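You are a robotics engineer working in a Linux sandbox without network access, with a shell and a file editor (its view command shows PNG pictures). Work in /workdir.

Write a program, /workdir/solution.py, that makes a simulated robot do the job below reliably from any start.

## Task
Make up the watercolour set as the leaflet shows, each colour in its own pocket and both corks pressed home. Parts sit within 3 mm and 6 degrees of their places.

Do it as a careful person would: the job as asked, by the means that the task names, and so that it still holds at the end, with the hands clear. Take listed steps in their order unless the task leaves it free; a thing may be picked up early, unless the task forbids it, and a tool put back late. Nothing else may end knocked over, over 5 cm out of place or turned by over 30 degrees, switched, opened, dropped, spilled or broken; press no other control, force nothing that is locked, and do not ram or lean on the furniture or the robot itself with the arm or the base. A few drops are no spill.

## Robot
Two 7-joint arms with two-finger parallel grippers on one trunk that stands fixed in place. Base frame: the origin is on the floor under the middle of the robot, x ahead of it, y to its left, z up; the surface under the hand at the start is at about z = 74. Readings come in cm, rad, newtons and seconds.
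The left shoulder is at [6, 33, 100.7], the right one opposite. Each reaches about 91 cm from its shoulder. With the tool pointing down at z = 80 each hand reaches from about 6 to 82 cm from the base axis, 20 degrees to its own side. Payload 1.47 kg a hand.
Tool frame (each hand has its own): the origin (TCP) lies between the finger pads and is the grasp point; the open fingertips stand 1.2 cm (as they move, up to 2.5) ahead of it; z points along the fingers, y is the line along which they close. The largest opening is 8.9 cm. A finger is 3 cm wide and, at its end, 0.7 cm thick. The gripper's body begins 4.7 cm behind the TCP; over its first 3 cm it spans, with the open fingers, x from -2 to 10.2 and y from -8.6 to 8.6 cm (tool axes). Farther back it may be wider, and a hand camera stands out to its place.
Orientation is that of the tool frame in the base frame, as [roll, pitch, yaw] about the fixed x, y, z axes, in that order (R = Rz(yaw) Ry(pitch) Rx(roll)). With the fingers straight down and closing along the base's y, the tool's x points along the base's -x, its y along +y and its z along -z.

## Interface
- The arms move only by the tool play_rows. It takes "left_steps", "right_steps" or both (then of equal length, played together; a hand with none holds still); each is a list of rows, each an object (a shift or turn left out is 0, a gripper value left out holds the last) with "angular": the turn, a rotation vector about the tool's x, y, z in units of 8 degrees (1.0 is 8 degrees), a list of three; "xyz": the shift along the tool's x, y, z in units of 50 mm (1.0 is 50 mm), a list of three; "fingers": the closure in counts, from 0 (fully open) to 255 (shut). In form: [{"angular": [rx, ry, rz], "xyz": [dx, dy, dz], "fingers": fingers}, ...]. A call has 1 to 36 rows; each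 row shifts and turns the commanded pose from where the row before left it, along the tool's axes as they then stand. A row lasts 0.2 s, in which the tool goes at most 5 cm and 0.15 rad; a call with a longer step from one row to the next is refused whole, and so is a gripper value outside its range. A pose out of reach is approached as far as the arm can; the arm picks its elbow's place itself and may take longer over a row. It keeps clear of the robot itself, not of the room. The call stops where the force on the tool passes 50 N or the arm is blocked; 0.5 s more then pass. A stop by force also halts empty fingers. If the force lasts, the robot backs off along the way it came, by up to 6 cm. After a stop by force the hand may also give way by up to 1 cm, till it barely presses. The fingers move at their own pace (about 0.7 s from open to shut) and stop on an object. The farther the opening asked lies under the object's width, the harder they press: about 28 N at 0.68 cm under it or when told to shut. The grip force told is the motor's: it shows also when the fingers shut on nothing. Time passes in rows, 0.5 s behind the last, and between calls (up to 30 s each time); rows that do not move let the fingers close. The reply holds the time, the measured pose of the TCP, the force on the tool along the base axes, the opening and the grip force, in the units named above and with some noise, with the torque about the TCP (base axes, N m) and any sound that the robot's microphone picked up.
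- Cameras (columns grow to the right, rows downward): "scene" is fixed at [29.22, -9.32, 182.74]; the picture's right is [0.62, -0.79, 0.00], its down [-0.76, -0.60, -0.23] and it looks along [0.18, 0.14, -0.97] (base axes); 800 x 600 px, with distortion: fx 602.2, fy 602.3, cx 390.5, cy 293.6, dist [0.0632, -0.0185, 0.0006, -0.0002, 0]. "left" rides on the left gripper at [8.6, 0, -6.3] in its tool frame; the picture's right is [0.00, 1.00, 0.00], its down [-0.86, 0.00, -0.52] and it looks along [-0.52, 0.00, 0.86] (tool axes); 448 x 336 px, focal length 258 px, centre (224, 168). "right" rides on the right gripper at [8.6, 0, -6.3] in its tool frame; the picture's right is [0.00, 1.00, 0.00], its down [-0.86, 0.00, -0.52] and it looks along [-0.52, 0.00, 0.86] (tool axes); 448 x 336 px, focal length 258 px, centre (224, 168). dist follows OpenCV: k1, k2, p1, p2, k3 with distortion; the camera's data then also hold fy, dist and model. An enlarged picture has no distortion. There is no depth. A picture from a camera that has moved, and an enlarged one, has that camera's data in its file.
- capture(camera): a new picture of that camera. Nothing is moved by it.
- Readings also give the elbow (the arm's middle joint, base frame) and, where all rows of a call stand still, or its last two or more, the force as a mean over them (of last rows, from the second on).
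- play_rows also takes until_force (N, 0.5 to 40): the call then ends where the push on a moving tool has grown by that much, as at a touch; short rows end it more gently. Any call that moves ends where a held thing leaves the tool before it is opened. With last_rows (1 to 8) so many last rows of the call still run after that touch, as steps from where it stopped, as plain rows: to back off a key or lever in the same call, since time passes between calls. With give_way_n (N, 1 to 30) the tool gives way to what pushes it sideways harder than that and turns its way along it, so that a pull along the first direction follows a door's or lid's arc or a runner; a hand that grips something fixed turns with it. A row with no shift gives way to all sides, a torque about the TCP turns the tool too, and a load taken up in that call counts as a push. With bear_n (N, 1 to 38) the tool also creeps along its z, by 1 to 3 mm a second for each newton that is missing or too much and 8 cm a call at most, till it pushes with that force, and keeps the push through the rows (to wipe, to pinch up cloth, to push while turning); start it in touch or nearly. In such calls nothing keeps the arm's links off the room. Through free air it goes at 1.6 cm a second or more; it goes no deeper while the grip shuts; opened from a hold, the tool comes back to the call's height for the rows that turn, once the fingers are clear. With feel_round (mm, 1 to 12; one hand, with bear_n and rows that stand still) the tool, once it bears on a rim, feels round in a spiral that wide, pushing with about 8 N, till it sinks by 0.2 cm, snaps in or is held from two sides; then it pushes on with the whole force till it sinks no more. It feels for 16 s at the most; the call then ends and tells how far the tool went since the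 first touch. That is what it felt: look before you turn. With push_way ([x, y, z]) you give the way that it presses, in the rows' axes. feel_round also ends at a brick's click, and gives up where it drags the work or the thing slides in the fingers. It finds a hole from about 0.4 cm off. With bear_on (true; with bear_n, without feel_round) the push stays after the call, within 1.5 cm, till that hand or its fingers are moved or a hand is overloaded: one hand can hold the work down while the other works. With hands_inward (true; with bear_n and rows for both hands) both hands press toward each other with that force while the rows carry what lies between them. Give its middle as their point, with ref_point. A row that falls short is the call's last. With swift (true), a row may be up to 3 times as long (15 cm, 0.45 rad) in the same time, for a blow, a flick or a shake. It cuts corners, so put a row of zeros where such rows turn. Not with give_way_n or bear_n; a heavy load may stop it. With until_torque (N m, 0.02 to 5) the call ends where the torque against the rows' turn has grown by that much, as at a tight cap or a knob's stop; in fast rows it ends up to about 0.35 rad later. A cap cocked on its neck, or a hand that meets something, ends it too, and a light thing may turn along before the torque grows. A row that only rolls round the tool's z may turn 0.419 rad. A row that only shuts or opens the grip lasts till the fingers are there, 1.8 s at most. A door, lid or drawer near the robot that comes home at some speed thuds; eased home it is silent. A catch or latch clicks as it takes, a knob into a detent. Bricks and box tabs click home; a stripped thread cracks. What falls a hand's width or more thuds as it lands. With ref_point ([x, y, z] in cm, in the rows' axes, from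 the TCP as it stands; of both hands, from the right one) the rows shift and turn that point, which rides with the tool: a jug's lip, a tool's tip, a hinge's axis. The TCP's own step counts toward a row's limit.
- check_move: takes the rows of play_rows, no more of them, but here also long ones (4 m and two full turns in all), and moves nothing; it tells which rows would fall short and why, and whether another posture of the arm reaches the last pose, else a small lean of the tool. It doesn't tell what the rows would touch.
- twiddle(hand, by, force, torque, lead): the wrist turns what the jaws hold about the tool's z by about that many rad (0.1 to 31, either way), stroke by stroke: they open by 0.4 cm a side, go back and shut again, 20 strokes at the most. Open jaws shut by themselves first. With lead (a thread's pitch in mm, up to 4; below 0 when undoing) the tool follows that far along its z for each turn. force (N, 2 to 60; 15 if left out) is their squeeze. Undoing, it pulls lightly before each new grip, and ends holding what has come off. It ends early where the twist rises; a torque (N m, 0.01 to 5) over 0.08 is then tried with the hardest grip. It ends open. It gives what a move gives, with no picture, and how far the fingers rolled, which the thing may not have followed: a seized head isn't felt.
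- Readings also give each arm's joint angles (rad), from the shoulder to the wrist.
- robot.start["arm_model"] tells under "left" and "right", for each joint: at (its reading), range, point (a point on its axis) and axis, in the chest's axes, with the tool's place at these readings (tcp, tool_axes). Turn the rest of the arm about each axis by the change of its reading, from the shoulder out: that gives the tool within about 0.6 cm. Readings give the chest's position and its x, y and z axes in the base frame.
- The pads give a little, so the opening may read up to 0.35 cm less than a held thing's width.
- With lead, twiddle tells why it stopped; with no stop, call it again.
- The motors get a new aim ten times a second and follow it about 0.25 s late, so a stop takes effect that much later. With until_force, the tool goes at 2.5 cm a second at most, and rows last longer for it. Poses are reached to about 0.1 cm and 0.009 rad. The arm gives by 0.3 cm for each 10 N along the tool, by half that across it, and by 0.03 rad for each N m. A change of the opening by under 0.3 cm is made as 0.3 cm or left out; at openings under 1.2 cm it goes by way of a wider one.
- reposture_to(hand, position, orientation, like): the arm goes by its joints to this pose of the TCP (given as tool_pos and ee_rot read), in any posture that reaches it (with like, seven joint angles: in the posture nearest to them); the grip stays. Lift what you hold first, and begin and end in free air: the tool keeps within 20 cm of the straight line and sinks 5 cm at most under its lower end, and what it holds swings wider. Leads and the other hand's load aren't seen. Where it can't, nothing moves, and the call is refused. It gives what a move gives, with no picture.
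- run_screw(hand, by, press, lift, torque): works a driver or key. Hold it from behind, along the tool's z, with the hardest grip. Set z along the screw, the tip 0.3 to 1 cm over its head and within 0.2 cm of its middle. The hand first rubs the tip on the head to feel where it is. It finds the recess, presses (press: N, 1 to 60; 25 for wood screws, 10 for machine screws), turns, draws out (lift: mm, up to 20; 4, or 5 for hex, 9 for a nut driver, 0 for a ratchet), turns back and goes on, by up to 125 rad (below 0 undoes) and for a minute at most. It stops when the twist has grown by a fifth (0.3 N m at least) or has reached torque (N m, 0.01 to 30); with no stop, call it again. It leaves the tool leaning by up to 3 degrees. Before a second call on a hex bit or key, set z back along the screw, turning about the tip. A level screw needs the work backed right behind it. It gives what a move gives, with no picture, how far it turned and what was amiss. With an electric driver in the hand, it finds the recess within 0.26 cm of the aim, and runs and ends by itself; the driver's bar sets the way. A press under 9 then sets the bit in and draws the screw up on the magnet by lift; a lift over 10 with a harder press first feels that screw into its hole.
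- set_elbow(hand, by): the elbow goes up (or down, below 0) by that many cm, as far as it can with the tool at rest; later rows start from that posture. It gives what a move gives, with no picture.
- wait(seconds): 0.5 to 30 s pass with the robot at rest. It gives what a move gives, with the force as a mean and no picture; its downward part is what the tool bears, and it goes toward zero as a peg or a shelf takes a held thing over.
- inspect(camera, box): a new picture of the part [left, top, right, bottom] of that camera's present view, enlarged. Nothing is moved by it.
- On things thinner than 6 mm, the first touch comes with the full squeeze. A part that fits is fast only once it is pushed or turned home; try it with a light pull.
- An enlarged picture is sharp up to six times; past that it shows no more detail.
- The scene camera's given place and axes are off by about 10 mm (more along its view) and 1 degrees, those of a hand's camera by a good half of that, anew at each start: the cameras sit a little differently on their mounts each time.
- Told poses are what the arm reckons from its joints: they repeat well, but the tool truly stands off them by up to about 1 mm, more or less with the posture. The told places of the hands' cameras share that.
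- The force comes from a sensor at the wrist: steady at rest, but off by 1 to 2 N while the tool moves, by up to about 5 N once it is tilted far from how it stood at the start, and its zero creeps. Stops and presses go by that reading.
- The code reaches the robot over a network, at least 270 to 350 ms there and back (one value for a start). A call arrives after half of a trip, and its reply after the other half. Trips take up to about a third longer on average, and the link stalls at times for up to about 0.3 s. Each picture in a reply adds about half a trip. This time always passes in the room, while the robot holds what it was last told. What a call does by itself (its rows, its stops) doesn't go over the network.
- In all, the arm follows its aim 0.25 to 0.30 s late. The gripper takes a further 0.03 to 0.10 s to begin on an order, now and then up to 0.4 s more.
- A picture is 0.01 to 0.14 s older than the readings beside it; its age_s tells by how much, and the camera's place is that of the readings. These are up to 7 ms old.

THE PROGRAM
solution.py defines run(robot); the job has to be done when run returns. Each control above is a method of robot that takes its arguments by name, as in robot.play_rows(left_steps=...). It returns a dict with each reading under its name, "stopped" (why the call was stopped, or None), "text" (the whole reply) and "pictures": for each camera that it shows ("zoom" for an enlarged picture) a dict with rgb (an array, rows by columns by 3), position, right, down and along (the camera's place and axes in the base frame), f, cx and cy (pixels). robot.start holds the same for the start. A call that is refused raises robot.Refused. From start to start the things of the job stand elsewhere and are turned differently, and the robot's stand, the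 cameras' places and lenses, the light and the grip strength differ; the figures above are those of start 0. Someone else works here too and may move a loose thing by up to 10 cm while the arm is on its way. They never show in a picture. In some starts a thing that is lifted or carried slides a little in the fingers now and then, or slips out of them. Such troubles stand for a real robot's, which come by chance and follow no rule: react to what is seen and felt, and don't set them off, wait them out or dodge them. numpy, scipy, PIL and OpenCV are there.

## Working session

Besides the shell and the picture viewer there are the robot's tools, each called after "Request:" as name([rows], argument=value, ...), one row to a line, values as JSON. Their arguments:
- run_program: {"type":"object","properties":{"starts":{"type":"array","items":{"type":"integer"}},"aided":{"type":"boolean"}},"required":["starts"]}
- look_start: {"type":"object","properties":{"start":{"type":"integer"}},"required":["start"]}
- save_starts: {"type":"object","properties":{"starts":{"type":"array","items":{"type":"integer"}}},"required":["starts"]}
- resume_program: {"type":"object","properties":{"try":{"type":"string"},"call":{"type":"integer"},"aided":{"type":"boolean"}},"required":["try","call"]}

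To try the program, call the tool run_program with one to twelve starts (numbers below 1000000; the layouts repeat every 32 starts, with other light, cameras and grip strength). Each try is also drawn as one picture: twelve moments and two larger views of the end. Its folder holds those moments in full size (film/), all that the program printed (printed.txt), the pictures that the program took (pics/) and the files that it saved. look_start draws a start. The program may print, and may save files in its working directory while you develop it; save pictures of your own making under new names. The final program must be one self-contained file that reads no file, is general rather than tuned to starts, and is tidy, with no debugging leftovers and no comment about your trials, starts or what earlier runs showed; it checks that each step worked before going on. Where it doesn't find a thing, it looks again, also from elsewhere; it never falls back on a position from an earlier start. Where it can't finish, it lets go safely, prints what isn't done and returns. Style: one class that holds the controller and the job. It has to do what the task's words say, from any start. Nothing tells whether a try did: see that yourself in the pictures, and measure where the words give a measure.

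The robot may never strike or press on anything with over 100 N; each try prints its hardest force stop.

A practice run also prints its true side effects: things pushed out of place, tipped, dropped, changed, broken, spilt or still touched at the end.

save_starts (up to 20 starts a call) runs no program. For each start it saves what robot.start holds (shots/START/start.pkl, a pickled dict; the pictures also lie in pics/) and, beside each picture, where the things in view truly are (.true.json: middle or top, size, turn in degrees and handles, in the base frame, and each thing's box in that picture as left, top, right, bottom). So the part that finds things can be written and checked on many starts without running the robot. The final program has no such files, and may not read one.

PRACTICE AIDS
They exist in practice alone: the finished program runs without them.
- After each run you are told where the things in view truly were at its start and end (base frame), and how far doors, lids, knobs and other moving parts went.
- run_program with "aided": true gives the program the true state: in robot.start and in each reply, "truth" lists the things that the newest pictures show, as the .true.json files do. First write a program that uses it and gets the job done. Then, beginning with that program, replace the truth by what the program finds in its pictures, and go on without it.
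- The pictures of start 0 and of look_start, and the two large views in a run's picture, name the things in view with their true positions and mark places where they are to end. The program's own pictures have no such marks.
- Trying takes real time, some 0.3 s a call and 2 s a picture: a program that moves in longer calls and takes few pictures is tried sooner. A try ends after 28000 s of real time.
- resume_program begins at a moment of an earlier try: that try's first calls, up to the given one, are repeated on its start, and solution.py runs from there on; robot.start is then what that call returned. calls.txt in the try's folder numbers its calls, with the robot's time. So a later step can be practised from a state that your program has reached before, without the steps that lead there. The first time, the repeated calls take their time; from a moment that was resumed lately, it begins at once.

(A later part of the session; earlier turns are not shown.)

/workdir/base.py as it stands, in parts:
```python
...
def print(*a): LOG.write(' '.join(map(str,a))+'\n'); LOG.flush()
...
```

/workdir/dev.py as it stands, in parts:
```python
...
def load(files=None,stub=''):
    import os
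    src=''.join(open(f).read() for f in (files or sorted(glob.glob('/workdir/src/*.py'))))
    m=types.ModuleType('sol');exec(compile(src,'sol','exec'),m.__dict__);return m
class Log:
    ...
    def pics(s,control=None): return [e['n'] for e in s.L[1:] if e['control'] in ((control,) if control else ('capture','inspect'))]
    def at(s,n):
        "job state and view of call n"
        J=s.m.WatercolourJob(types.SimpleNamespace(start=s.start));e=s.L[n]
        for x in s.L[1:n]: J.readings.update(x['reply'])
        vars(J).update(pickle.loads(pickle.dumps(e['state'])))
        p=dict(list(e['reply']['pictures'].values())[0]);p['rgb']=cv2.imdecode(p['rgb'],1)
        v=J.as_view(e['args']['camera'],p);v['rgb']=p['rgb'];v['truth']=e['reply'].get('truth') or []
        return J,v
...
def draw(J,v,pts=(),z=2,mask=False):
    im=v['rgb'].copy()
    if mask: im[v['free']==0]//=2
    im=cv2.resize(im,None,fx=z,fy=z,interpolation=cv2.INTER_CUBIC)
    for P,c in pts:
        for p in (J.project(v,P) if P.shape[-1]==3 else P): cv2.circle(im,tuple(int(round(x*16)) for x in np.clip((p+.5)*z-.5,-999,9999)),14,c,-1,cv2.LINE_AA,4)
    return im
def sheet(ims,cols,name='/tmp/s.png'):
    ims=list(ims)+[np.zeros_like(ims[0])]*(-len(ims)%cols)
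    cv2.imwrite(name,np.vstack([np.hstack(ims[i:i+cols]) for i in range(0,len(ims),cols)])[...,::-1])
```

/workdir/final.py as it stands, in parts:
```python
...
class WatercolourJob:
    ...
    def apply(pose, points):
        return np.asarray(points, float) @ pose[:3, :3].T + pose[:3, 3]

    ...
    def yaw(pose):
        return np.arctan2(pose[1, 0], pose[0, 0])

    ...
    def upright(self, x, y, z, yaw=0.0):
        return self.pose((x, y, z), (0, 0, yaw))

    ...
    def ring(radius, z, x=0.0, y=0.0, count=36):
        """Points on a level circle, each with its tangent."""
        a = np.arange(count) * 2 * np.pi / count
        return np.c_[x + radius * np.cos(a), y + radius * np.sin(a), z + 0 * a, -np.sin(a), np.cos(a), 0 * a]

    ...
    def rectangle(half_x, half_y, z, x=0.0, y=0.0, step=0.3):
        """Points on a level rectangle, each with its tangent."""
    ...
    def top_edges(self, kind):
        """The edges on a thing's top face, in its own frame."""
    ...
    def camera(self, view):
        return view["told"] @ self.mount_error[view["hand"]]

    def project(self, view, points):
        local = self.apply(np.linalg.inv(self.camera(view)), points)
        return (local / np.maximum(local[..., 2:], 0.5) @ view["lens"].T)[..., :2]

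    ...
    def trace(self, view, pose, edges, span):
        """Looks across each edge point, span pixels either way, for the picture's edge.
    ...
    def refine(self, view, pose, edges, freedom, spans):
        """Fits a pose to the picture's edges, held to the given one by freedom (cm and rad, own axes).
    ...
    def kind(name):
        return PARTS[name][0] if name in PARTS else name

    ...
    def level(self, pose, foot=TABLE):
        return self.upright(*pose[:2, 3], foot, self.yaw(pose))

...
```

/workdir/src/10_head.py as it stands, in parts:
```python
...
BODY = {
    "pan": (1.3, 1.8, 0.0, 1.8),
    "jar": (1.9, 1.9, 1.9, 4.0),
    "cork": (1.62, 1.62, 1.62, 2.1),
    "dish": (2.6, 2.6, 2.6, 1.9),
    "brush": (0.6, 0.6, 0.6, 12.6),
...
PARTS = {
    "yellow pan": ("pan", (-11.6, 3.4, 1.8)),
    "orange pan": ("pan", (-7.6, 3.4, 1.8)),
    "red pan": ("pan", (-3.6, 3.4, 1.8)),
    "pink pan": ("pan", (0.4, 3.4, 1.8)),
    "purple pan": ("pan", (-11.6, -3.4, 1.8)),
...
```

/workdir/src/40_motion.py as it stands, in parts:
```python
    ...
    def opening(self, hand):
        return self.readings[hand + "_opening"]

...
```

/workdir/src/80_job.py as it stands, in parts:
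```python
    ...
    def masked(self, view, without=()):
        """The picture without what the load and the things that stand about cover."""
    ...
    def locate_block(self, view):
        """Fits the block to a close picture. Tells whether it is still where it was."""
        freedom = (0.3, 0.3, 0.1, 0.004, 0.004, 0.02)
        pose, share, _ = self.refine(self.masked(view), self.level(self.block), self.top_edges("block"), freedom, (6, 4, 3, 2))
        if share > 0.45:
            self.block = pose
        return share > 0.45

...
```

```bash
cd /workdir; for s in 1 2 3 17; do echo == $s; grep -E "  insert|press|touch|STOP|FAIL|LOST|search|get_ready|s\] (left|right|leaflet|block)|None T|False" runs/010_start$s/out.txt | grep -v locate_load | cut -c1-150 | awk '{printf "%s ;", $0} END{print ""}' | sed 's/\[[0-9]* [0-9]*s\] *//g; s/insert //g'; done
```

```text
== 1
get_ready left (-1.83 0.47 1.81 1.75 -0.45 1.52 0.04) ;get_ready right (-1.84 0.47 1.82 1.75 -0.45 1.52 0.03) ;get_ready right (-1.83 0.47 1.82 1.75 -0.46 1.52 0.04) ;block <72.25 24.06 74.00 y-93.2 t0.0> T[72.3, 24.3, 76.1] y-93.0 t0 z[74.0, 78.2] ;leaflet <84.00 21.75 74.00 y-3.1 t0.0> T[93.8, 22.2, 87.3] y-95.0 t0 z[74.0, 100.5] ;left [-0.27 -0.41 -0.13] [-0.23 -0.17  0.11] [183.06 144.65 106.01] ;right [ 0.84 -0.1   0.38] [ 0.39 -0.52  0.27] [167.76 143.37 114.88] ;brush None T[60.3, -24.3, 80.9] y-88.0 t0 z[74.6, 87.2] ;yellow pan 0 0.18 ;orange pan 0 0.21 ;red pan 0 0.26 ;search pink pan True ;pick pink pan False 8.88 None ;pink pan 0 0.19 ;purple pan 0 0.25 ;blue pan 0 0.85 ;blue pan 1 0.83 ;blue pan False T[69.3, 32.1, 76.7] y88.0 t0 z[75.8, 77.6] ;green pan 0 0.21 ;black pan 0 0.80 ;black pan 1 0.81 ;black pan False T[68.8, 24.0, 76.7] y-93.0 t0 z[75.8, 77.6] ;teal jar 0 0.86 ;teal jar 1 0.84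 ;teal jar False T[75.8, 18.5, 78.1] y-122.0 t10 z[75.6, 80.5] ;grey jar 0 1.08 ;grey jar 1 1.08 ;grey jar False T[75.4, 12.6, 78.2] y26.0 t16 z[75.7, 80.8] ;first cork 0 0.15 ;pressed first cork -0.35 ;touch <75.21 18.30 83.65 y-11.8 t6.2> ;press <75.25 18.25 83.53 y-11.7 t6.1> (-6.20 1.82 12.29) ;press <75.34 18.27 83.50 y-11.6 t6.2> (-16.36 4.95 33.36) ;travel FAILED left [51.99  7.18 82.81 -0.51  0.21] [52.09  7.27 81.25 -0.51  0.21] (-0.38 0.49 0.89 2.16 -0.73 0.56 0.51) ;pick second cork False 4.67 None ;second cork 0 0.19 ;pressed second cork -0.34 ;touch <74.81 12.44 83.77 y-16.9 t12.0> ;press <74.77 12.47 83.64 y-16.9 t12.2> (-5.05 2.01 12.14) ;press <74.91 12.38 83.64 y-16.8 t12.4> (-14.21 5.17 32.99) ;travel FAILED left [ 48.2  -27.16  82.44  -0.96   0.21] [ 48.07 -27.07  80.63  -0.96   0.21] (0.56 1.10 0.73 1.09 -0.77 0.99 0.33) ;pick dish False 6.59 None ;dish 0 0.24 ;get_ready left (-1.83 0.47 1.81 1.75 -0.45 1.52 0.04) ;brush 0 -0.06 ;get_ready right (-1.83 0.47 1.81 1.74 -0.45 1.52 0.03) ;
== 2
get_ready left (-1.84 0.47 1.82 1.75 -0.46 1.52 0.04) ;get_ready right (-1.83 0.47 1.81 1.75 -0.45 1.52 0.03) ;get_ready right (-1.83 0.47 1.82 1.75 -0.46 1.52 0.04) ;block <57.28 4.27 74.00 y-176.1 t0.0> T[57.4, 4.3, 76.1] y-176.0 t0 z[74.0, 78.2] ;leaflet <78.50 12.00 74.00 y-6.0 t0.0> T[88.3, 11.3, 87.3] y-95.0 t0 z[74.0, 100.5] ;left [-0.17 -0.32  0.06] [ 0.12 -0.84 -0.23] [175.73 140.35  97.29] ;right [-0.34 -0.47  0.62] [-0.95  0.33 -0.64] [178.6  147.21 109.45] ;brush None T[61.0, -22.5, 80.9] y-122.0 t0 z[74.6, 87.2] ;yellow pan 0 0.73 ;yellow pan 1 0.09 ;orange pan 0 0.67 ;orange pan 1 0.69 ;orange pan False T[65.2, 1.4, 76.7] y4.0 t0 z[75.8, 77.6] ;red pan 0 0.05 ;search pink pan True ;pick pink pan False 8.89 None ;search pink pan True ;pick pink pan False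 8.89 None ;pink pan 0 0.65 ;pink pan 1 0.62 ;pink pan False T[57.3, 0.9, 76.7] y4.0 t0 z[75.8, 77.6] ;purple pan 0 0.13 ;blue pan 0 0.61 ;blue pan 1 0.07 ;green pan 0 0.64 ;green pan 1 0.69 ;green pan False T[60.7, 8.0, 76.7] y4.0 t0 z[75.8, 77.6] ;black pan 0 0.63 ;black pan 1 0.61 ;black pan False T[56.8, 7.7, 76.7] y-176.0 t0 z[75.8, 77.6] ;teal jar 0 0.13 ;grey jar 0 0.03 ;get_ready left (-1.84 0.47 1.82 1.75 -0.45 1.52 0.03) ;first cork 0 0.07 ;pressed first cork -0.27 ;touch <52.06 0.10 83.44 y35.8 t0.1> ;press <52.07 0.14 83.42 y35.7 t0.2> (-3.38 -3.95 13.53) ;press <52.10 0.24 83.39 y35.7 t0.4> (-9.32 -11.29 35.17) ;second cork 0 0.06 ;pressed second cork -0.33 ;touch <46.08 -0.11 83.41 y39.5 t0.4> ;press <46.09 -0.04 83.42 y39.5 t0.4> (-3.64 -4.47 13.96) ;press <46.10 0.04 83.40 y39.5 t0.7> (-9.09 -10.85 35.44) ;dish 0 0.61 ;dish 1 0.62 ;dish False T[50.8, 7.5, 77.0] y-45.0 t7 z[75.7, 78.4] ;brush 0 0.02 ;
== 3
get_ready left (-1.83 0.47 1.81 1.75 -0.45 1.52 0.03) ;get_ready right (-1.83 0.47 1.81 1.75 -0.45 1.52 0.04) ;get_ready right (-1.83 0.48 1.82 1.75 -0.47 1.53 0.05) ;block <46.82 -7.45 74.00 y-94.4 t0.0> T[46.9, -7.3, 76.1] y-94.0 t0 z[74.0, 78.2] ;leaflet <79.00 18.75 74.00 y-1.4 t0.0> T[88.9, 18.9, 87.3] y-91.0 t0 z[74.0, 100.5] ;left [ 0.29 -0.4   0.37] [-0.86 -0.21 -0.16] [178.06 151.54 114.02] ;right [ 0.38 -0.35 -0.9 ] [ 0.57 -0.14 -0.11] [184.19 147.45 105.01] ;brush None T[68.9, -28.8, 80.9] y-86.0 t0 z[74.6, 87.2] ;yellow pan 0 0.72 ;yellow pan 1 0.09 ;orange pan 0 0.75 ;orange pan 1 0.72 ;orange pan False T[50.8, 0.0, 76.7] y86.0 t0 z[75.8, 77.6] ;red pan 0 0.19 ;pink pan 0 0.68 ;pink pan 1 0.72 ;pink pan False T[50.2, -8.0, 76.7] y-95.0 t0 z[75.8, 77.6] ;purple pan 0 0.10 ;blue pan 0 0.70 ;blue pan 1 0.70 ;blue pan False T[44.0, 0.5, 76.7] y-95.0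 t0 z[75.8, 77.6] ;green pan 0 0.24 ;black pan 0 0.69 ;black pan 1 0.67 ;black pan False T[43.5, -7.4, 76.7] y-94.0 t0 z[75.8, 77.6] ;get_ready left (-1.83 0.47 1.81 1.75 -0.45 1.52 0.03) ;teal jar 0 0.06 ;grey jar 0 -0.07 ;first cork 0 0.02 ;pressed first cork -0.31 ;touch <50.13 -13.33 83.60 y23.8 t0.5> ;press <50.17 -13.31 83.47 y23.8 t0.3> (-3.86 -2.60 13.86) ;press <50.22 -13.29 83.44 y23.8 t0.7> (-9.69 -7.96 35.79) ;second cork 0 0.11 ;pressed second cork -0.23 ;touch <49.62 -19.23 83.62 y2.5 t0.1> ;press <49.69 -19.16 83.58 y2.1 t0.3> (-4.60 -2.02 14.29) ;press <49.75 -19.17 83.45 y2.1 t0.7> (-12.30 -6.04 35.72) ;dish 0 0.70 ;dish 1 0.75 ;dish False T[42.9, -13.4, 76.7] y-114.0 t0 z[75.8, 77.7] ;brush 0 2.13 ;brush 1 2.12 ;brush False T[42.5, -19.4, 82.1] y-70.0 t0 z[75.8, 88.4] ;
== 17
get_ready left (-1.83 0.47 1.81 1.75 -0.45 1.52 0.03) ;get_ready right (-1.84 0.47 1.82 1.75 -0.46 1.52 0.04) ;get_ready right (-1.84 0.47 1.82 1.75 -0.46 1.52 0.04) ;block <61.93 -13.70 74.00 y-96.4 t0.0> T[61.9, -13.6, 76.1] y-96.0 t0 z[74.0, 78.2] ;leaflet <76.50 12.00 74.00 y-7.4 t0.0> T[86.4, 10.7, 87.3] y-98.0 t0 z[74.0, 100.5] ;left [-0.03 -0.28 -1.07] [ 0.59 -0.13  1.2 ] [192.41 168.19 131.63] ;right [ 0.27 -0.32 -0.55] [-0.43 -0.3   0.87] [229.22 185.91 133.74] ;brush None T[52.1, -36.7, 80.9] y-121.0 t0 z[74.6, 87.2] ;yellow pan 0 0.99 ;yellow pan 1 0.80 ;yellow pan False T[66.6, -2.5, 76.7] y-96.0 t0 z[75.8, 77.6] ;orange pan 0 0.56 ;orange pan 1 -0.04 ;red pan 0 0.28 ;pink pan 0 0.64 ;pink pan 1 0.64 ;pink pan False T[65.3, -14.3, 77.0] y84.0 t14 z[75.8, 78.2] ;purple pan 0 0.06 ;get_ready right (-1.83 0.47 1.82 1.75 -0.46 1.52 0.04) ;blue pan 0 0.70 ;blue pan 1 0.80 ;blue pan False T[59.3, -5.7, 77.1] y82.0 t20 z[75.8, 78.4] ;green pan 0 0.59 ;green pan 1 0.66 ;green pan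 False T[58.9, -9.7, 76.7] y-96.0 t0 z[75.8, 77.6] ;black pan 0 0.57 ;black pan 1 0.56 ;black pan False T[58.4, -13.6, 76.7] y84.0 t0 z[75.8, 77.6] ;teal jar 0 0.09 ;grey jar 0 0.10 ;first cork 0 0.11 ;pressed first cork -0.24 ;touch <64.76 -19.68 83.45 y12.4 t0.1> ;press <64.78 -19.66 83.43 y12.4 t0.2> (-4.77 -1.99 13.49) ;press <64.84 -19.63 83.41 y12.4 t0.5> (-14.43 -5.81 34.52) ;travel FAILED right [ 41.17 -49.91  82.55  -0.45   0.  ] [ 41.06 -49.99  82.12  -0.45   0.  ] (-1.06 -0.01 0.61 2.52 0.01 0.62 0.00) ;pick second cork False 4.64 None ;second cork 0 0.10 ;pressed second cork -0.19 ;touch <64.17 -25.62 83.60 y7.4 t0.2> ;press <64.26 -25.60 83.56 y7.4 t0.2> (-4.94 -1.48 13.53) ;press <64.28 -25.61 83.45 y7.4 t0.1> (-15.64 -4.32 34.16) ;travel FAILED right [ 38.41 -36.6   82.18  -0.11   0.  ] [ 38.19 -36.75  81.68  -0.11  -0.  ] (-0.82 -0.26 0.74 2.74 0.32 0.62 -0.24) ;pick dish False 6.56 None ;dish 0 0.10 ;brush 0 0.04 ;get_ready right (-1.83 0.47 1.81 1.75 -0.45 1.52 0.04) ;
```

```bash
cd /workdir; cat > t9.py <<'E'
from dev import *
import collections
m=load();acc=collections.defaultdict(list)
for run in ('010_start1','010_start2','010_start3','010_start17'):
    G=Log(run,m)
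    for n in G.pics('capture'):
        J,v=G.at(n)
        if not J.held: continue
        w=J.masked(v);E=J.top_edges('block')
        pose,share,tr=J.refine(w,J.level(J.block),E,(0.3,0.3,0.1,0.004,0.004,0.02),(6,4,3,2))
        P,px,nr,_=J.trace(w,pose,E,3)
        # back-project on plane
        cam=np.linalg.inv(pose)@J.camera(v);ray=np.c_[px,np.ones(len(px))]@np.linalg.inv(v['lens']).T@cam[:3,:3].T
        Q=cam[:3,3]+ray*((2.6-cam[2,3])/ray[:,2:])
        for p,q in zip(P,Q):
            if np.linalg.norm(p-cam[:3,3])>20: continue
            e=E[np.argmin(np.linalg.norm(E[:,:3]-p,axis=1))];nrm=np.array([e[4],-e[3],0])
            if abs(p[0])>14.99 or abs(p[1])>6.99: key='outline'
            else: key=min(m.PARTS,key=lambda k:np.linalg.norm(np.array(m.PARTS[k][1][:2])-p[:2]))
            side=['+x','+y','-x','-y'][int(np.round(np.arctan2(nrm[1],nrm[0])/(np.pi/2)))%4]
            wall=((cam[:3,3]-p)@nrm<0)!=(key=='outline')
            acc[key,side,wall].append((q-p)@nrm)
for k in ['outline',*m.PARTS]:
    print(f'{k:12}',' '.join(f"{s}{'W' if w else 'o'}:{np.median(acc[k,s,w]):+.3f}({len(acc[k,s,w])})" for s in ('+x','-x','+y','-y') for w in (True,False) if len(acc[k,s,w])>15))
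E
python3 t9.py
```

```text
outline      +xo:-0.003(149) -xW:-0.003(211) -xo:+0.003(110) +yW:-0.004(688) +yo:+0.000(964) -yW:+0.012(94) -yo:+0.003(941)
yellow pan   +xW:+0.025(28) -xW:-0.061(28) +yo:+0.012(49)
orange pan   +xW:-0.020(63) +xo:-0.051(37) -xo:-0.002(67) +yW:+0.048(32) +yo:+0.019(49) -yW:-0.067(50)
red pan      +xW:-0.034(67) +xo:-0.025(54) -xW:-0.013(36) -xo:-0.016(81) +yW:-0.048(48) +yo:+0.035(49) -yW:-0.076(97)
pink pan     +xW:+0.006(18) +xo:-0.043(45) -xW:-0.011(54) -xo:-0.026(94) +yW:-0.044(71) +yo:+0.038(31) -yW:-0.062(83)
purple pan   +xW:-0.042(54) +xo:-0.040(53) -xW:-0.011(22) -xo:-0.001(36) +yo:-0.004(51) -yW:-0.088(59)
blue pan     +xW:-0.036(99) +xo:-0.034(96) -xW:-0.047(64) -xo:+0.005(95) +yW:-0.054(47) +yo:-0.005(102) -yW:-0.086(153)
green pan    +xW:-0.059(82) +xo:-0.034(149) -xW:-0.039(105) -xo:-0.006(119) +yW:-0.077(64) +yo:-0.010(112) -yW:-0.093(194)
black pan    +xW:+0.008(71) +xo:-0.044(135) -xW:-0.018(153) -xo:-0.015(88) +yW:-0.066(92) +yo:-0.005(92) -yW:-0.067(193)
teal jar     +xW:+0.019(27) +xo:-0.008(70) -xW:-0.010(128) -xo:+0.004(68) +yW:-0.072(127) +yo:+0.028(43) -yW:-0.047(42) -yo:+0.009(87)
grey jar     +xW:-0.086(31) -xo:+0.003(79) +yW:-0.025(16) +yo:+0.017(58) -yW:-0.084(24)
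first cork   
second cork  
dish         +xW:-0.003(95) +xo:-0.002(42) -xW:-0.004(160) -xo:+0.002(93) +yW:-0.051(90) +yo:-0.004(106) -yW:-0.051(118) -yo:-0.057(19)
brush        
```

```bash
cd /workdir; cat > t10.py <<'E'
from dev import *
m=load();ims=[]
for run,name in (('010_start2','orange pan'),('010_start2','green pan'),('010_start3','blue pan'),('010_start3','pink pan'),('010_start1','teal jar'),('010_start3','dish')):
    G=Log(run,m)
    for n in G.pics('capture'):
        J,v=G.at(n)
        if J.held and J.held[0]==name:
            J.locate_block(v);B=J.block
            J2,z=G.at(n-1);z['told']=v['told']
            k=J.kind(name)
            ims.append(draw(J,z,[(J.apply(B,J.top_edges('block')[:,:3]),(0,255,0)),(J.apply(v['tool']@J.held[1],J.top_edges(k)[:,:3]),(0,255,255))],2)[:500]);break
sheet(ims,2)
E
python3 t10.py
```

```text
(no output)
```

View /tmp/s.png

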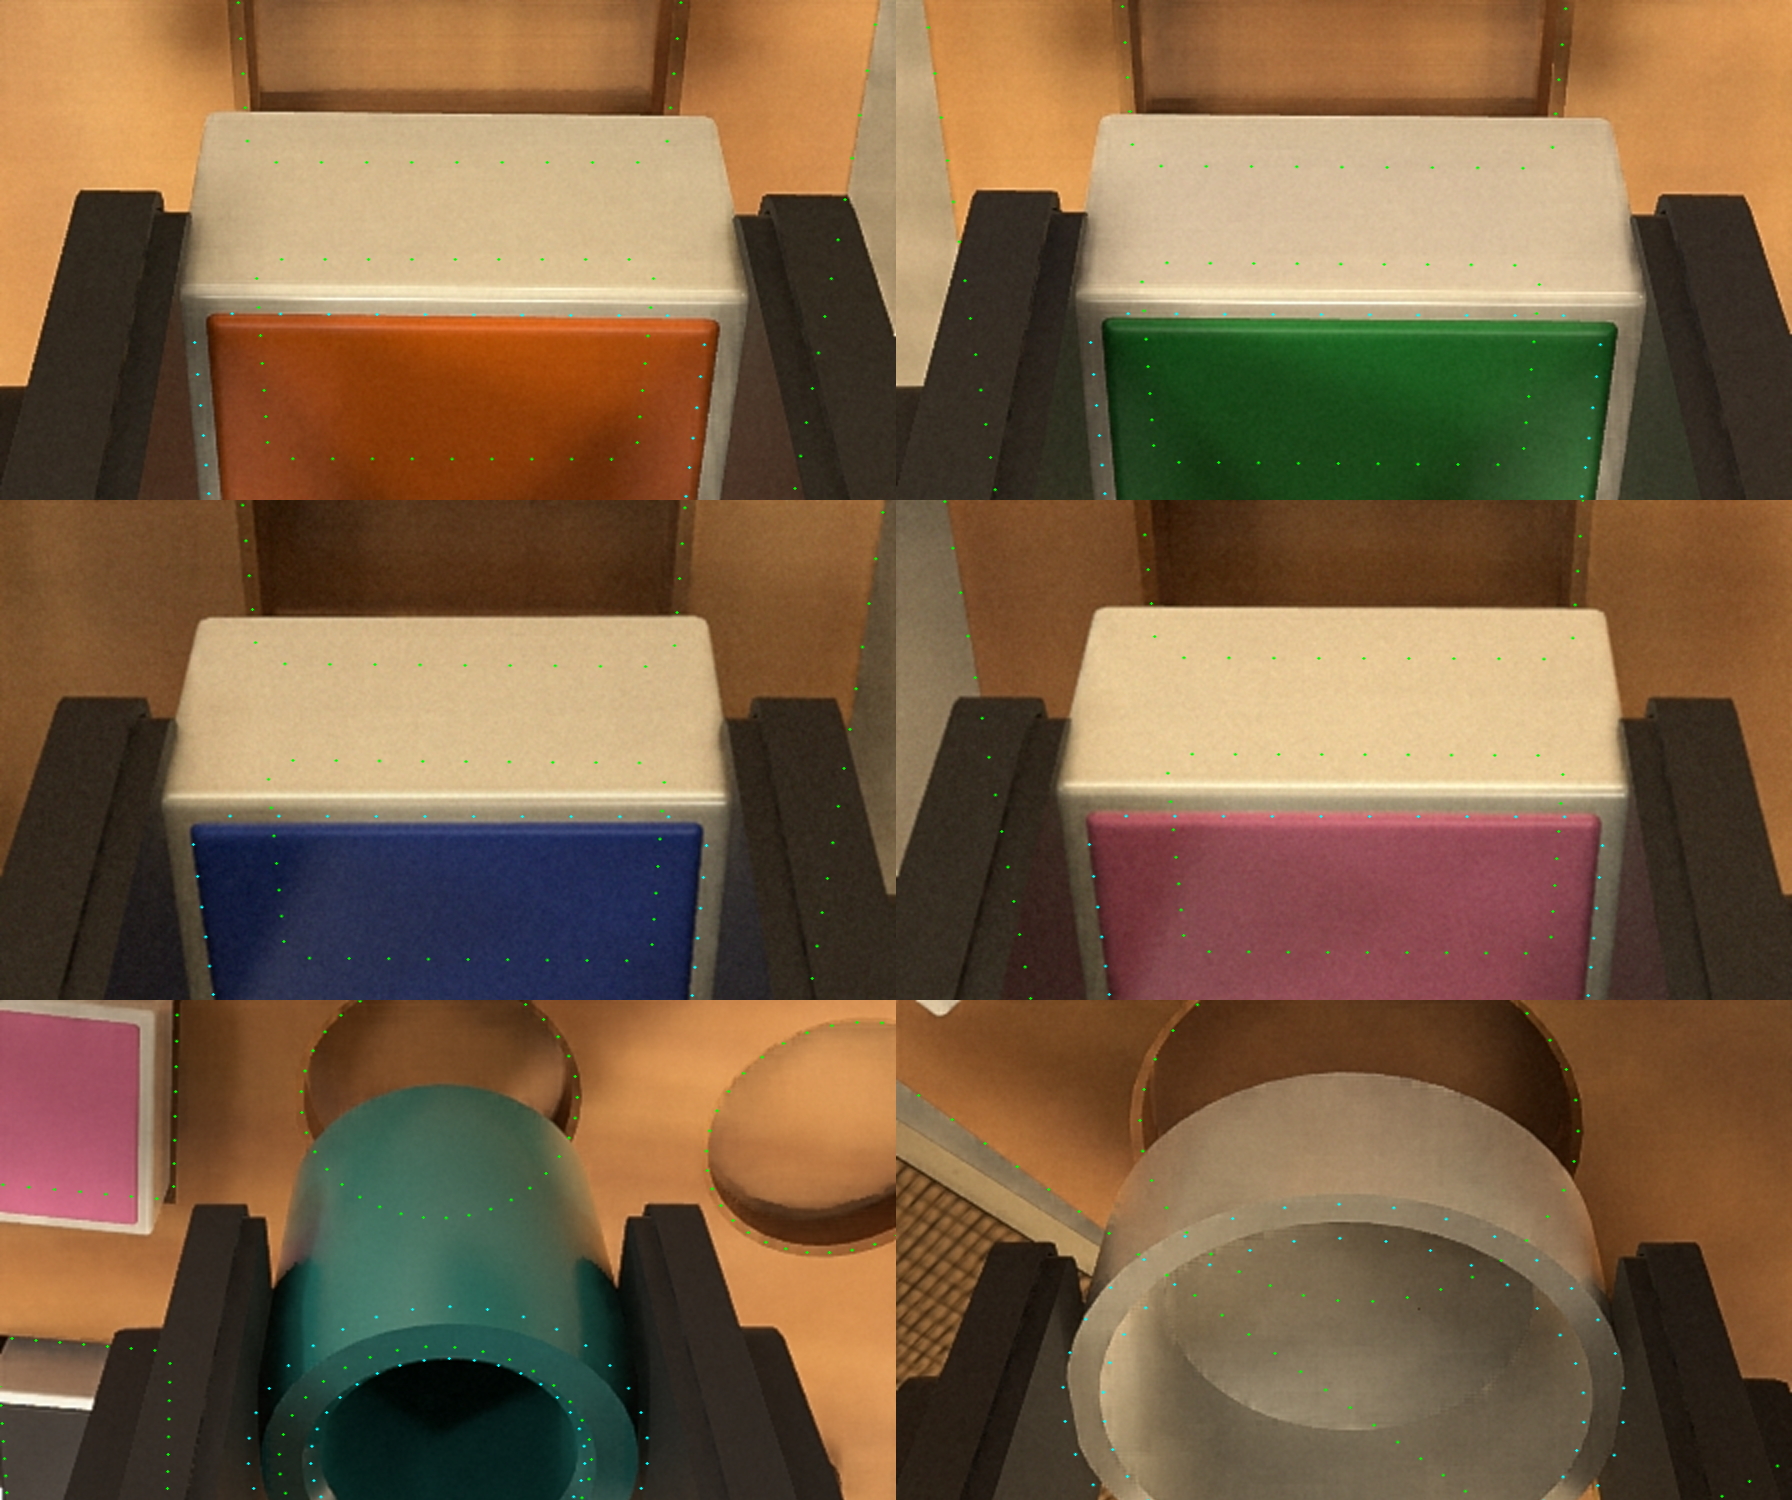

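```bash
cd /workdir; cat > t11.py <<'E'
from dev import *
from scipy.spatial.transform import Rotation as R
import sys
G=Log(sys.argv[1]);a,b=int(sys.argv[2]),int(sys.argv[3])
for n in range(a,b):
    e=G.L[n];r=e['reply']
    if e['control'] in('capture','inspect'):
        J,v=G.at(n);h=v['hand'];c=J.command[h];t=v['tool']
        print(n,e['control'],c[:3,3],'dp',(t-c)[:3,3],'dr',R.from_matrix(t[:3,:3]@c[:3,:3].T).as_rotvec()*100,[(x['centre'],x['foot_top_z'],x['tilt']) for x in v['truth'] if sys.argv[4] in x['name']])
    else:
        h=e['args'].get('hand') or ('left' if 'left_steps' in e['args'] else 'right')
        print(n,e['control'],len(e['args'].get(h+'_steps',[])),{k:v for k,v in e['args'].items() if 'steps' not in k and k not in('push_way','like','orientation','position')},r['t'],r[h+'_tool_pos'],r[h+'_ee_rot'],r[h+'_contact_force'],r[h+'_opening'],r['stopped'] and r['stopped'][:200],[l for l in r['text'].split('\n') if ':' not in l[:45]and 'allow' not in l and 'stopped' not in l])
E
grep -n "first cork" runs/010_start1/out.txt | cut -c1-100; python3 t11.py 010_start1 218 244 cork
```

```text
19:[44 100s] first cork <56.56 -6.95 74.00 y20.9 t0.0> T[52.3, 7.4, 75.0] y-126.0 t0 z[74.0, 76.1] |
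126:[214 398s] plan first cork {cost:0.14 hand:left grasp:{turn:None tilt:0.10 height:1.10 ahead:0.2
127:[216 402s]   observe (first cork <56.48 -7.09 74.00 y-13.0 t0.0> T[52.3, 7.4, 75.0] y-126.0 t0 z
128:[221 411s] pick first cork True 3.20 (first cork <-0.34 0.00 3.68 y0.0 t6.0>)
132:[226 420s]   insert first cork 0 0.15
134:[227 423s]   pressed first cork -0.35
140:[238 441s] insert first cork True T[52.3, 7.4, 75.0] y-126.0 t0 z[74.0, 76.1] | T[75.6, 18.5, 80
218 play_rows 9 {'until_force': 5} 406.7 [56.53, -6.95, 77.77] [3.14, -0.105, -0.667] [0.1, 0.2, 0.1] 4.48 None []
219 play_rows 1 {} 408.7 [56.53, -6.93, 77.78] [3.14, -0.105, -0.667] [0.1, 0.2, 0.2] 3.2 None []
220 inspect [56.44 -7.06 77.7 ] dp [ 0.05 -0.01  0.02] dr [-0.19  0.2   0.45] [([52.3, 7.4, 75.0], [74.0, 76.1], 0), ([56.5, -6.8, 75.1], [74.0, 76.1], 0)]
221 play_rows 3 {} 410.7 [56.53, -6.9, 80.77] [3.14, -0.105, -0.667] [-0.3, -0.3, 0.3] 3.2 None []
222 play_rows 14 {} 414.4 [75.45, 18.42, 85.82] [3.138, -0.105, -0.208] [-0.1, 0.1, 0.5] 3.2 None []
223 inspect [75.43 18.22 85.83] dp [-0.03  0.04 -0.02] dr [-0.54  0.15  0.17] [([52.3, 7.4, 75.0], [74.0, 76.1], 0), ([75.3, 18.5, 83.1], [82.1, 84.2], 0)]
224 capture [75.43 18.22 85.83] dp [-0.03  0.02 -0.01] dr [-0.53  0.12  0.15] [([52.3, 7.4, 75.0], [74.0, 76.1], 0), ([75.3, 18.4, 83.1], [82.1, 84.2], 0)]
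225 play_rows 3 {} 416.9 [75.38, 18.51, 83.85] [3.138, -0.107, -0.208] [-0.4, 0.0, 0.4] 3.2 None []
226 play_rows 15 {'until_force': 3} 420.4 [75.55, 18.42, 82.8] [3.138, -0.107, -0.208] [0.0, -0.1, 1.1] 3.2 stopped in row 13 (left hand): the force on the tool changed by as much as was asked; the commanded pose now lies on the row's line, as far along as the tool got []
227 play_rows 8 {'bear_n': 30} 423.0 [75.78, 18.37, 82.3] [-3.142, -0.12, -0.204] [-7.9, 2.6, 28.8] 3.17 None []
228 play_rows 1 {} 425.2 [75.8, 18.33, 82.35] [-3.138, -0.119, -0.206] [-0.4, 0.3, 0.5] 3.87 None []
229 play_rows 4 {} 426.9 [75.4, 18.49, 84.84] [3.138, -0.108, -0.206] [-0.3, 0.5, -0.1] 3.87 None []
230 capture [75.36 18.35 84.79] dp [-0.01  0.01 -0.01] dr [-0.59 -0.19  0.33] [([52.3, 7.4, 75.0], [74.0, 76.1], 0), ([75.6, 18.5, 80.1], [79.0, 81.1], 0)]
231 play_rows 1 {} 428.9 [75.41, 18.5, 84.83] [3.138, -0.108, -0.206] [-0.2, 0.0, 0.1] 0.0 None []
232 play_rows 1 {} 430.0 [75.3, 18.43, 84.09] [3.138, -0.108, -0.206] [-0.1, 0.5, 0.1] 0.0 None []
233 play_rows 13 {'until_force': 3} 432.3 [75.25, 18.44, 83.7] [3.138, -0.108, -0.206] [-0.5, 0.0, 1.4] 0.0 stopped in row 7 (left hand): the force on the tool changed by as much as was asked; the commanded pose now lies on the row's line, as far along as the tool got []
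234 play_rows 8 {'bear_n': 15} 434.8 [75.29, 18.39, 83.58] [3.138, -0.106, -0.204] [-7.5, 2.3, 14.6] 0.0 None []
235 play_rows 8 {'bear_n': 38} 437.3 [75.38, 18.41, 83.55] [3.138, -0.108, -0.202] [-18.9, 5.7, 38.8] 0.0 None []
236 play_rows 1 {} 438.5 [75.35, 18.43, 83.58] [3.136, -0.11, -0.204] [-8.7, 2.3, 21.9] 0.0 None []
237 play_rows 1 {} 441.1 [75.29, 18.42, 83.53] [3.138, -0.106, -0.206] [-0.4, 0.3, 0.4] 8.83 None []
238 capture [75.31 18.29 83.53] dp [-0.06 -0.02 -0.06] dr [-0.55  0.1   0.3 ] [([52.3, 7.4, 75.0], [74.0, 76.1], 0), ([75.6, 18.5, 80.0], [78.9, 81.0], 0)]
239 play_rows 10 {} 445.5 [52.13, 7.41, 81.31] [-3.14, -0.208, -0.508] [-0.1, 0.1, 0.8] 4.67 None []
240 play_rows 3 {} 447.1 [52.05, 7.22, 82.85] [3.135, -0.211, -0.517] [-0.2, 0.3, 0.6] 4.67 None []
241 capture [51.99  7.18 82.81] dp [ 0.03 -0.08 -0.06] dr [-0.84  0.35 -0.65] [([52.3, 7.4, 75.0], [74.0, 76.1], 0), ([75.6, 18.5, 80.0], [78.9, 81.0], 0)]
242 play_rows 1 {} 449.1 [52.15, 7.32, 81.83] [3.135, -0.213, -0.508] [-0.2, 0.7, 0.5] 4.67 None []
243 play_rows 9 {'until_force': 5} 451.9 [52.19, 7.3, 77.88] [3.135, -0.213, -0.508] [0.3, 0.3, 1.0] 4.67 None []
```

```bash
cd /workdir; cat > t12.py <<'E'
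from dev import *
m=load();ims=[]
for run in ('010_start1','010_start2','010_start3','010_start17'):
    G=Log(run,m)
    for name in ('pink pan','grey jar','first cork','dish','brush'):
      for n in G.pics('inspect')[::-1]:
        if G.L[n]['state']['held'] and G.L[n]['state']['held'][0]==name:
            J,v=G.at(n);ims.append(cv2.resize(v['rgb'],(376,282)));break
sheet(ims,5)
E
python3 t12.py
```

```text
(no output)
```

View /tmp/s.png

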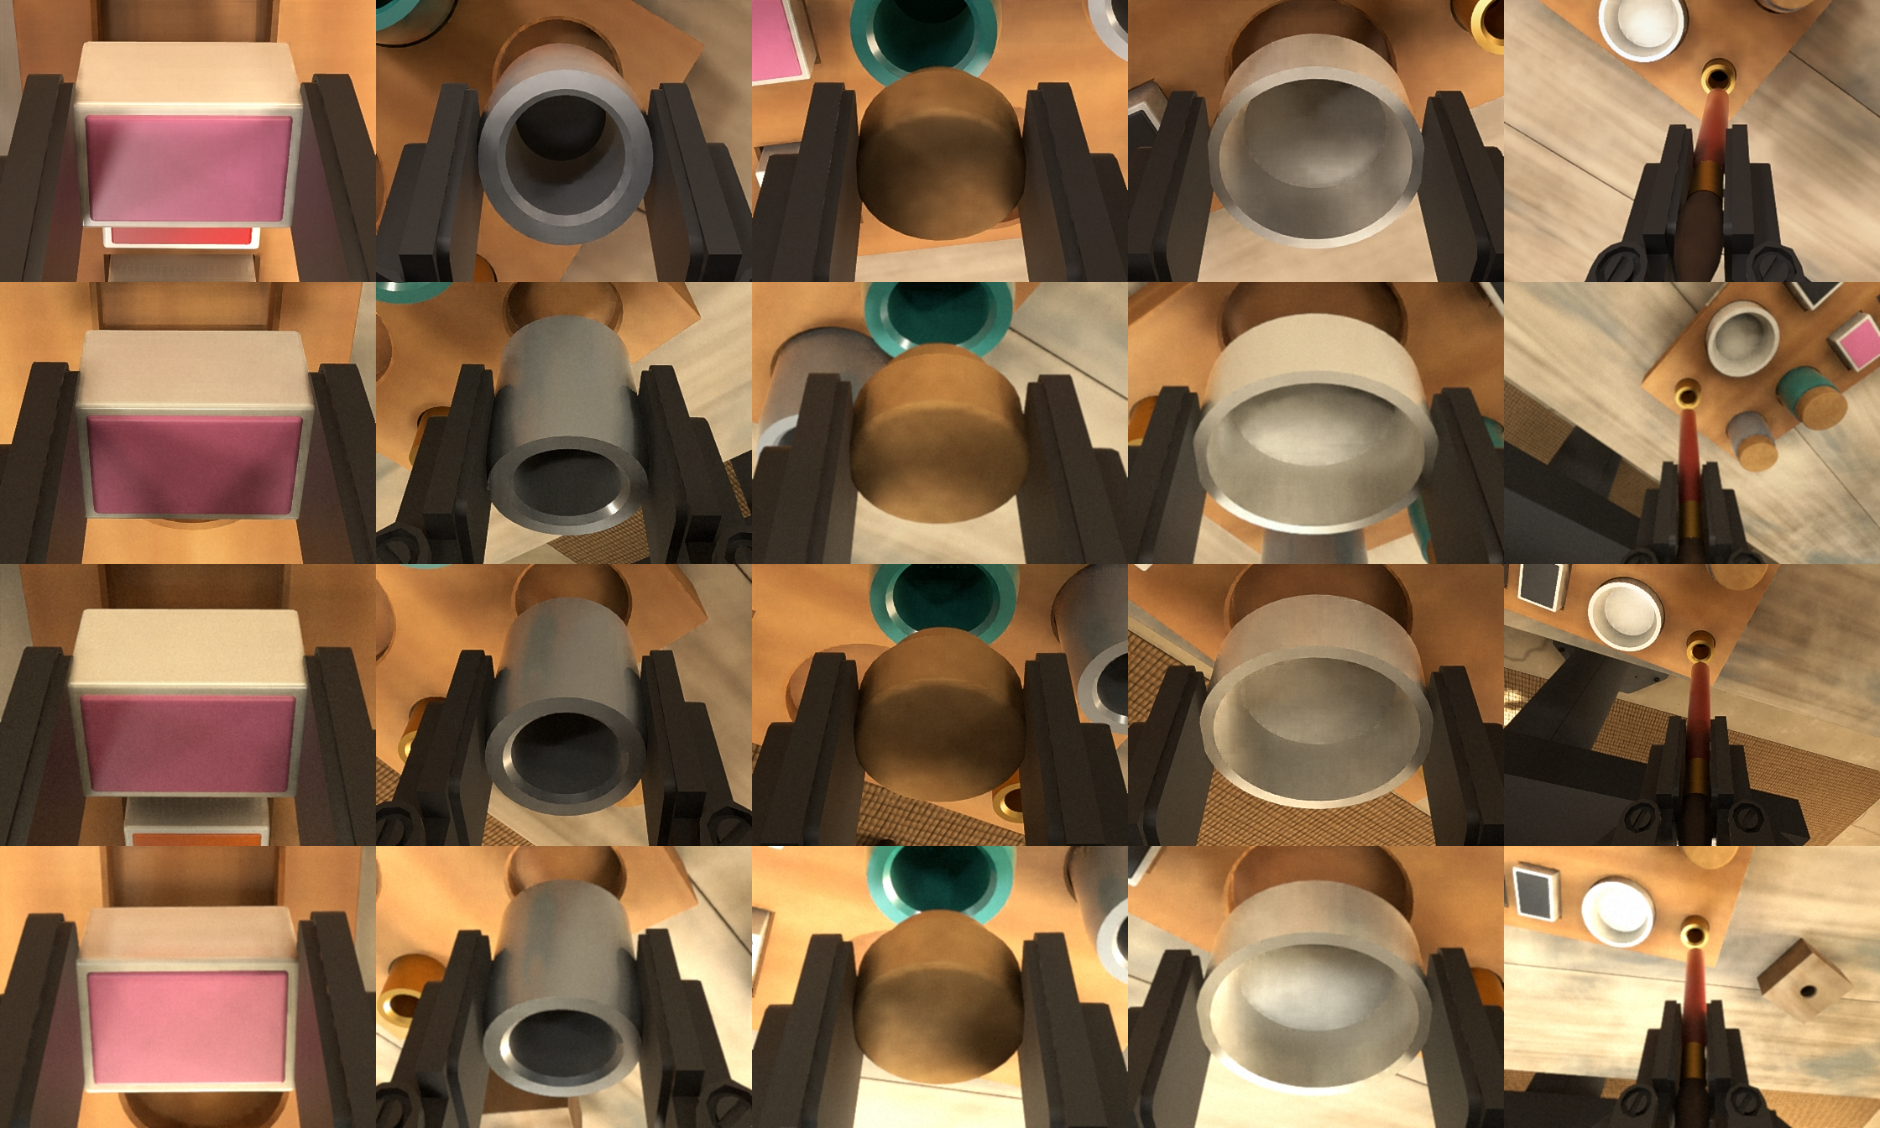

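```bash
cd /workdir; cat > t13.py <<'E'
from dev import *
from scipy.optimize import least_squares
import sys
m=load();W=m.WatercolourJob
def facing(E,cam,sign=1,lim=0.15):
    n=np.c_[E[:,4],-E[:,3]];d=cam[:2]-E[:,:2];c=(n*d).sum(1)/np.linalg.norm(d,axis=1)
    return c*sign>lim
# families: (size offset, z, which)
F={'pan':[(-.2,1.75,1),(-.2,1.8,-1),(-.02,.03,1)],
   'jar':[(1.82,4,1),(1.82,4,-1),(1.37,4,1),(1.37,4,-1),(1.88,.02,1)],
   'dish':[(2.6,1.9,1),(2.6,1.9,-1),(2.3,1.9,1),(2.3,1.9,-1),(2.58,.02,1)],
   'cork':[(1.6,2.08,-1),(1.6,.92,1)]}
def edges(kind,fam,cam):
    out=[]
    for i,(r,z,w) in enumerate(fam):
        E0=W.rectangle(1.3,1.8,0,step=.2) if kind=='pan' else W.ring(m.BODY[kind][0],0,count=60)
        E=E0.copy();n=np.c_[E[:,4],-E[:,3]]
        E[:,:2]+=n*(r if kind=='pan' else r-m.BODY[kind][0]);E[:,2]=z
        k=facing(E0,cam,1,.15);k=k if w>0 else ~k
        out.append(np.c_[E,n,np.full(len(E),i)][k])
    return np.vstack(out)
data={k:[] for k in F}
for run in ('010_start1','010_start2','010_start3','010_start17'):
    G=Log(run,m)
    for n in G.pics('inspect'):
        if G.L[n+1]['control']=='capture': continue
        J,v=G.at(n);k=J.kind(J.held[0])
        if k in F: data[k].append([run[4:]+v['hand'][0],J,v,J.level(v['tool']@J.held[1]),J.held[0]])
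for kind,fam in F.items():
    fam=np.array(fam);D=data[kind]
    for it,spans in enumerate([(12,8,5,3),(4,3),(3,3)]):
        obs=[]
        for d in D:
            _,J,v,pose,_=d;E=edges(kind,fam,(np.linalg.inv(pose)@J.camera(v))[:3,3])
            if it==0:
                best=[]
                for dx in (-.2,-.1,0,.1,.2):
                    p=J.pose(J.level(v['tool'])[:3,0]*dx)@pose;best.append(J.refine(v,p,E[:,:6],(.2,.2,.05,.003,.003,.02),(6,4,3)))
                pose=max(best,key=lambda b:b[1])[0]
            pose,share,tr=J.refine(v,pose,E[:,:6],(.2,.2,.05,.003,.003,.02),spans[-2:]);d[3]=pose
            P,px,nr,_=J.trace(v,pose,E[:,:6],4)
            idx=[np.argmin(np.linalg.norm(E[:,:3]-p,axis=1)) for p in P];obs.append((E[idx],px,nr,share))
        nf=len(fam)
        def one(i,g,q):
            E,px,nr,_=obs[i];_,J,v,pose,_=D[i];f=E[:,8].astype(int)
            P=E[:,:3]+np.c_[E[:,6:8]*g[f,None],g[nf+f]]
            e=((J.project(v,J.apply(J.upright(pose[0,3]+q[0],pose[1,3]+q[1],73.95+q[2],J.yaw(pose)+q[3])@J.pose(turn=(q[4],q[5],0)),P))-px)*nr).sum(1)
            return np.r_[e*.5,q[2]/.05,q[4:]/.004,q[3]/.05]
        def res(x): return np.r_[np.concatenate([one(i,x[:2*nf],x[2*nf+6*i:2*nf+6*i+6]) for i in range(len(D))]),x[:2*nf]/.03]
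        r=least_squares(res,np.zeros(2*nf+6*len(D)),loss='soft_l1',f_scale=.5,max_nfev=12,x_scale='jac');x=r.x
        fam[:,0]+=x[:nf];fam[:,1]+=x[nf:2*nf]
    print(kind,fam.round(3).tolist(),'med px',np.median(abs(r.fun))*2,'share',np.round([o[3] for o in obs],2))
    q=x[2*nf:].reshape(-1,6);print(' z',q[:,2]);print(' tilt',np.degrees(np.hypot(q[:,4],q[:,5])))
    print(' y in tool',[(d[0],round((np.linalg.inv(d[2]['tool'])@d[3])[1,3],2)) for d in D][::2])
E
time python3 t13.py
```

```text
pan [[-0.219, 1.791, 1.0], [-0.182, 1.831, -1.0], [-0.025, 0.024, 1.0]] med px 0.19476558699723853 share [1.   1.   1.   0.96 0.98 1.   0.94 0.79 0.98 0.98 0.96 0.98 1.   0.98 0.98 1.   0.98 0.96 1.   1.   0.81 1.   1.   1.   1.   0.98 0.98 0.64 1.   0.98 0.98 0.98]
 z [ 0.08  0.07 -0.12  0.13  0.07  0.02  0.06 -0.    0.   -0.04 -0.02  0.   -0.01 -0.01 -0.01 -0.03 -0.05  0.1   0.11 -0.07  0.14  0.09 -0.08 -0.06  0.01 -0.02 -0.02 -0.07 -0.01  0.01  0.    0.02]
 tilt [0.51 1.09 0.23 1.09 0.86 0.78 1.2  1.69 0.09 0.18 0.22 0.01 0.02 0.29 0.02 0.09 0.14 0.74 0.98 0.22 0.91 0.95 0.22 0.28 0.02 0.04 0.34 0.54 0.23 0.03 0.01 0.04]
 y in tool [('start1l', np.float64(0.05)), ('start1l', np.float64(-0.0)), ('start1l', np.float64(0.06)), ('start1l', np.float64(0.0)), ('start2l', np.float64(-0.07)), ('start2l', np.float64(0.0)), ('start2l', np.float64(0.09)), ('start2l', np.float64(-0.0)), ('start3l', np.float64(-0.02)), ('start3l', np.float64(-0.0)), ('start3l', np.float64(-0.0)), ('start3l', np.float64(-0.02)), ('start17l', np.float64(0.06)), ('start17r', np.float64(-0.0)), ('start17r', np.float64(-0.0)), ('start17l', np.float64(0.0))]
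jar [[1.77, 3.997, 1.0], [1.767, 3.992, -1.0], [1.374, 4.004, 1.0], [1.384, 3.993, -1.0], [1.928, 0.04, 1.0]] med px 0.15432146236853678 share [0.97 0.98 0.96 0.95 0.96 0.85 0.94 0.9 ]
 z [-0.12 -0.16 -0.02  0.01  0.06  0.1   0.02  0.  ]
 tilt [0.06 0.02 0.18 0.06 0.07 0.05 0.08 0.12]
 y in tool [('start1l', np.float64(0.03)), ('start2l', np.float64(0.1)), ('start3r', np.float64(0.0)), ('start17r', np.float64(-0.04))]
dish [[2.63, 1.899, 1.0], [2.619, 1.909, -1.0], [2.319, 1.907, 1.0], [2.323, 1.895, -1.0], [2.633, 0.077, 1.0]] med px 0.12505622444040154 share [0.96 0.96 0.96 0.96]
 z [-0.14  0.01  0.09  0.01]
 tilt [0.11 0.13 0.04 0.04]
 y in tool [('start1l', np.float64(0.03)), ('start3r', np.float64(0.01))]
cork [[1.557, 2.096, -1.0], [1.606, 0.913, 1.0]] med px 0.14084365581639258 share [0.95 0.98 1.   1.   1.   0.95 0.98 0.98]
 z [-0.11 -0.12  0.01  0.03  0.03  0.05 -0.   -0.01]
 tilt [0.03 0.03 0.01 0.02 0.02 0.02 0.01 0.02]
 y in tool [('start1l', np.float64(0.02)), ('start2r', np.float64(-0.01)), ('start3r', np.float64(0.01)), ('start17r', np.float64(-0.03))]
real	0m21.872s
user	0m28.644s
sys	0m0.331s
```

```bash
cd /workdir; cat >> t13.py <<'E'
    if kind=='pan':
        ims=[]
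        for d in D[4:16]:
            _,J,v,pose,nm=d;E=edges(kind,fam,(np.linalg.inv(pose)@J.camera(v))[:3,3]);ims.append(draw(J,v,[(J.apply(pose,E[:,:3]),(0,255,0))],1));print(d[0],nm,(np.linalg.inv(v['tool'])@pose)[:3,3],J.held[1][:3,3],J.opening(v['hand']))
        sheet(ims,4);break
E
time python3 t13.py | tail -12
```

```text
start1l purple pan [-0.03  0.06  3.51] [0.   0.   3.44] 2.59
start1l blue pan [-0.09  0.    3.44] [0.   0.   3.38] 3.6
start1l green pan [0.02 0.   3.36] [-0.    0.    3.38] 3.6
start1l black pan [ 0.09 -0.    3.45] [0.   0.   3.38] 3.6
start2l yellow pan [-0.25 -0.07  3.57] [-0.32  0.    3.56] 2.59
start2l orange pan [-0.1   0.    3.48] [-0.    0.    3.38] 3.6
start2l red pan [-0.15  0.    3.45] [0.   0.   3.38] 3.6
start2l pink pan [-0.07 -0.    3.43] [0.   0.   3.38] 3.6
start2l purple pan [-0.11  0.09  3.52] [0.   0.   3.44] 2.59
start2l blue pan [-0.13  0.    3.43] [0.   0.   3.38] 3.6
start2l green pan [-0.06 -0.    3.43] [0.   0.   3.38] 3.6
start2l black pan [-0.14  0.    3.47] [-0.    0.    3.38] 3.6
real	0m19.549s
user	0m23.748s
sys	0m0.265s
```

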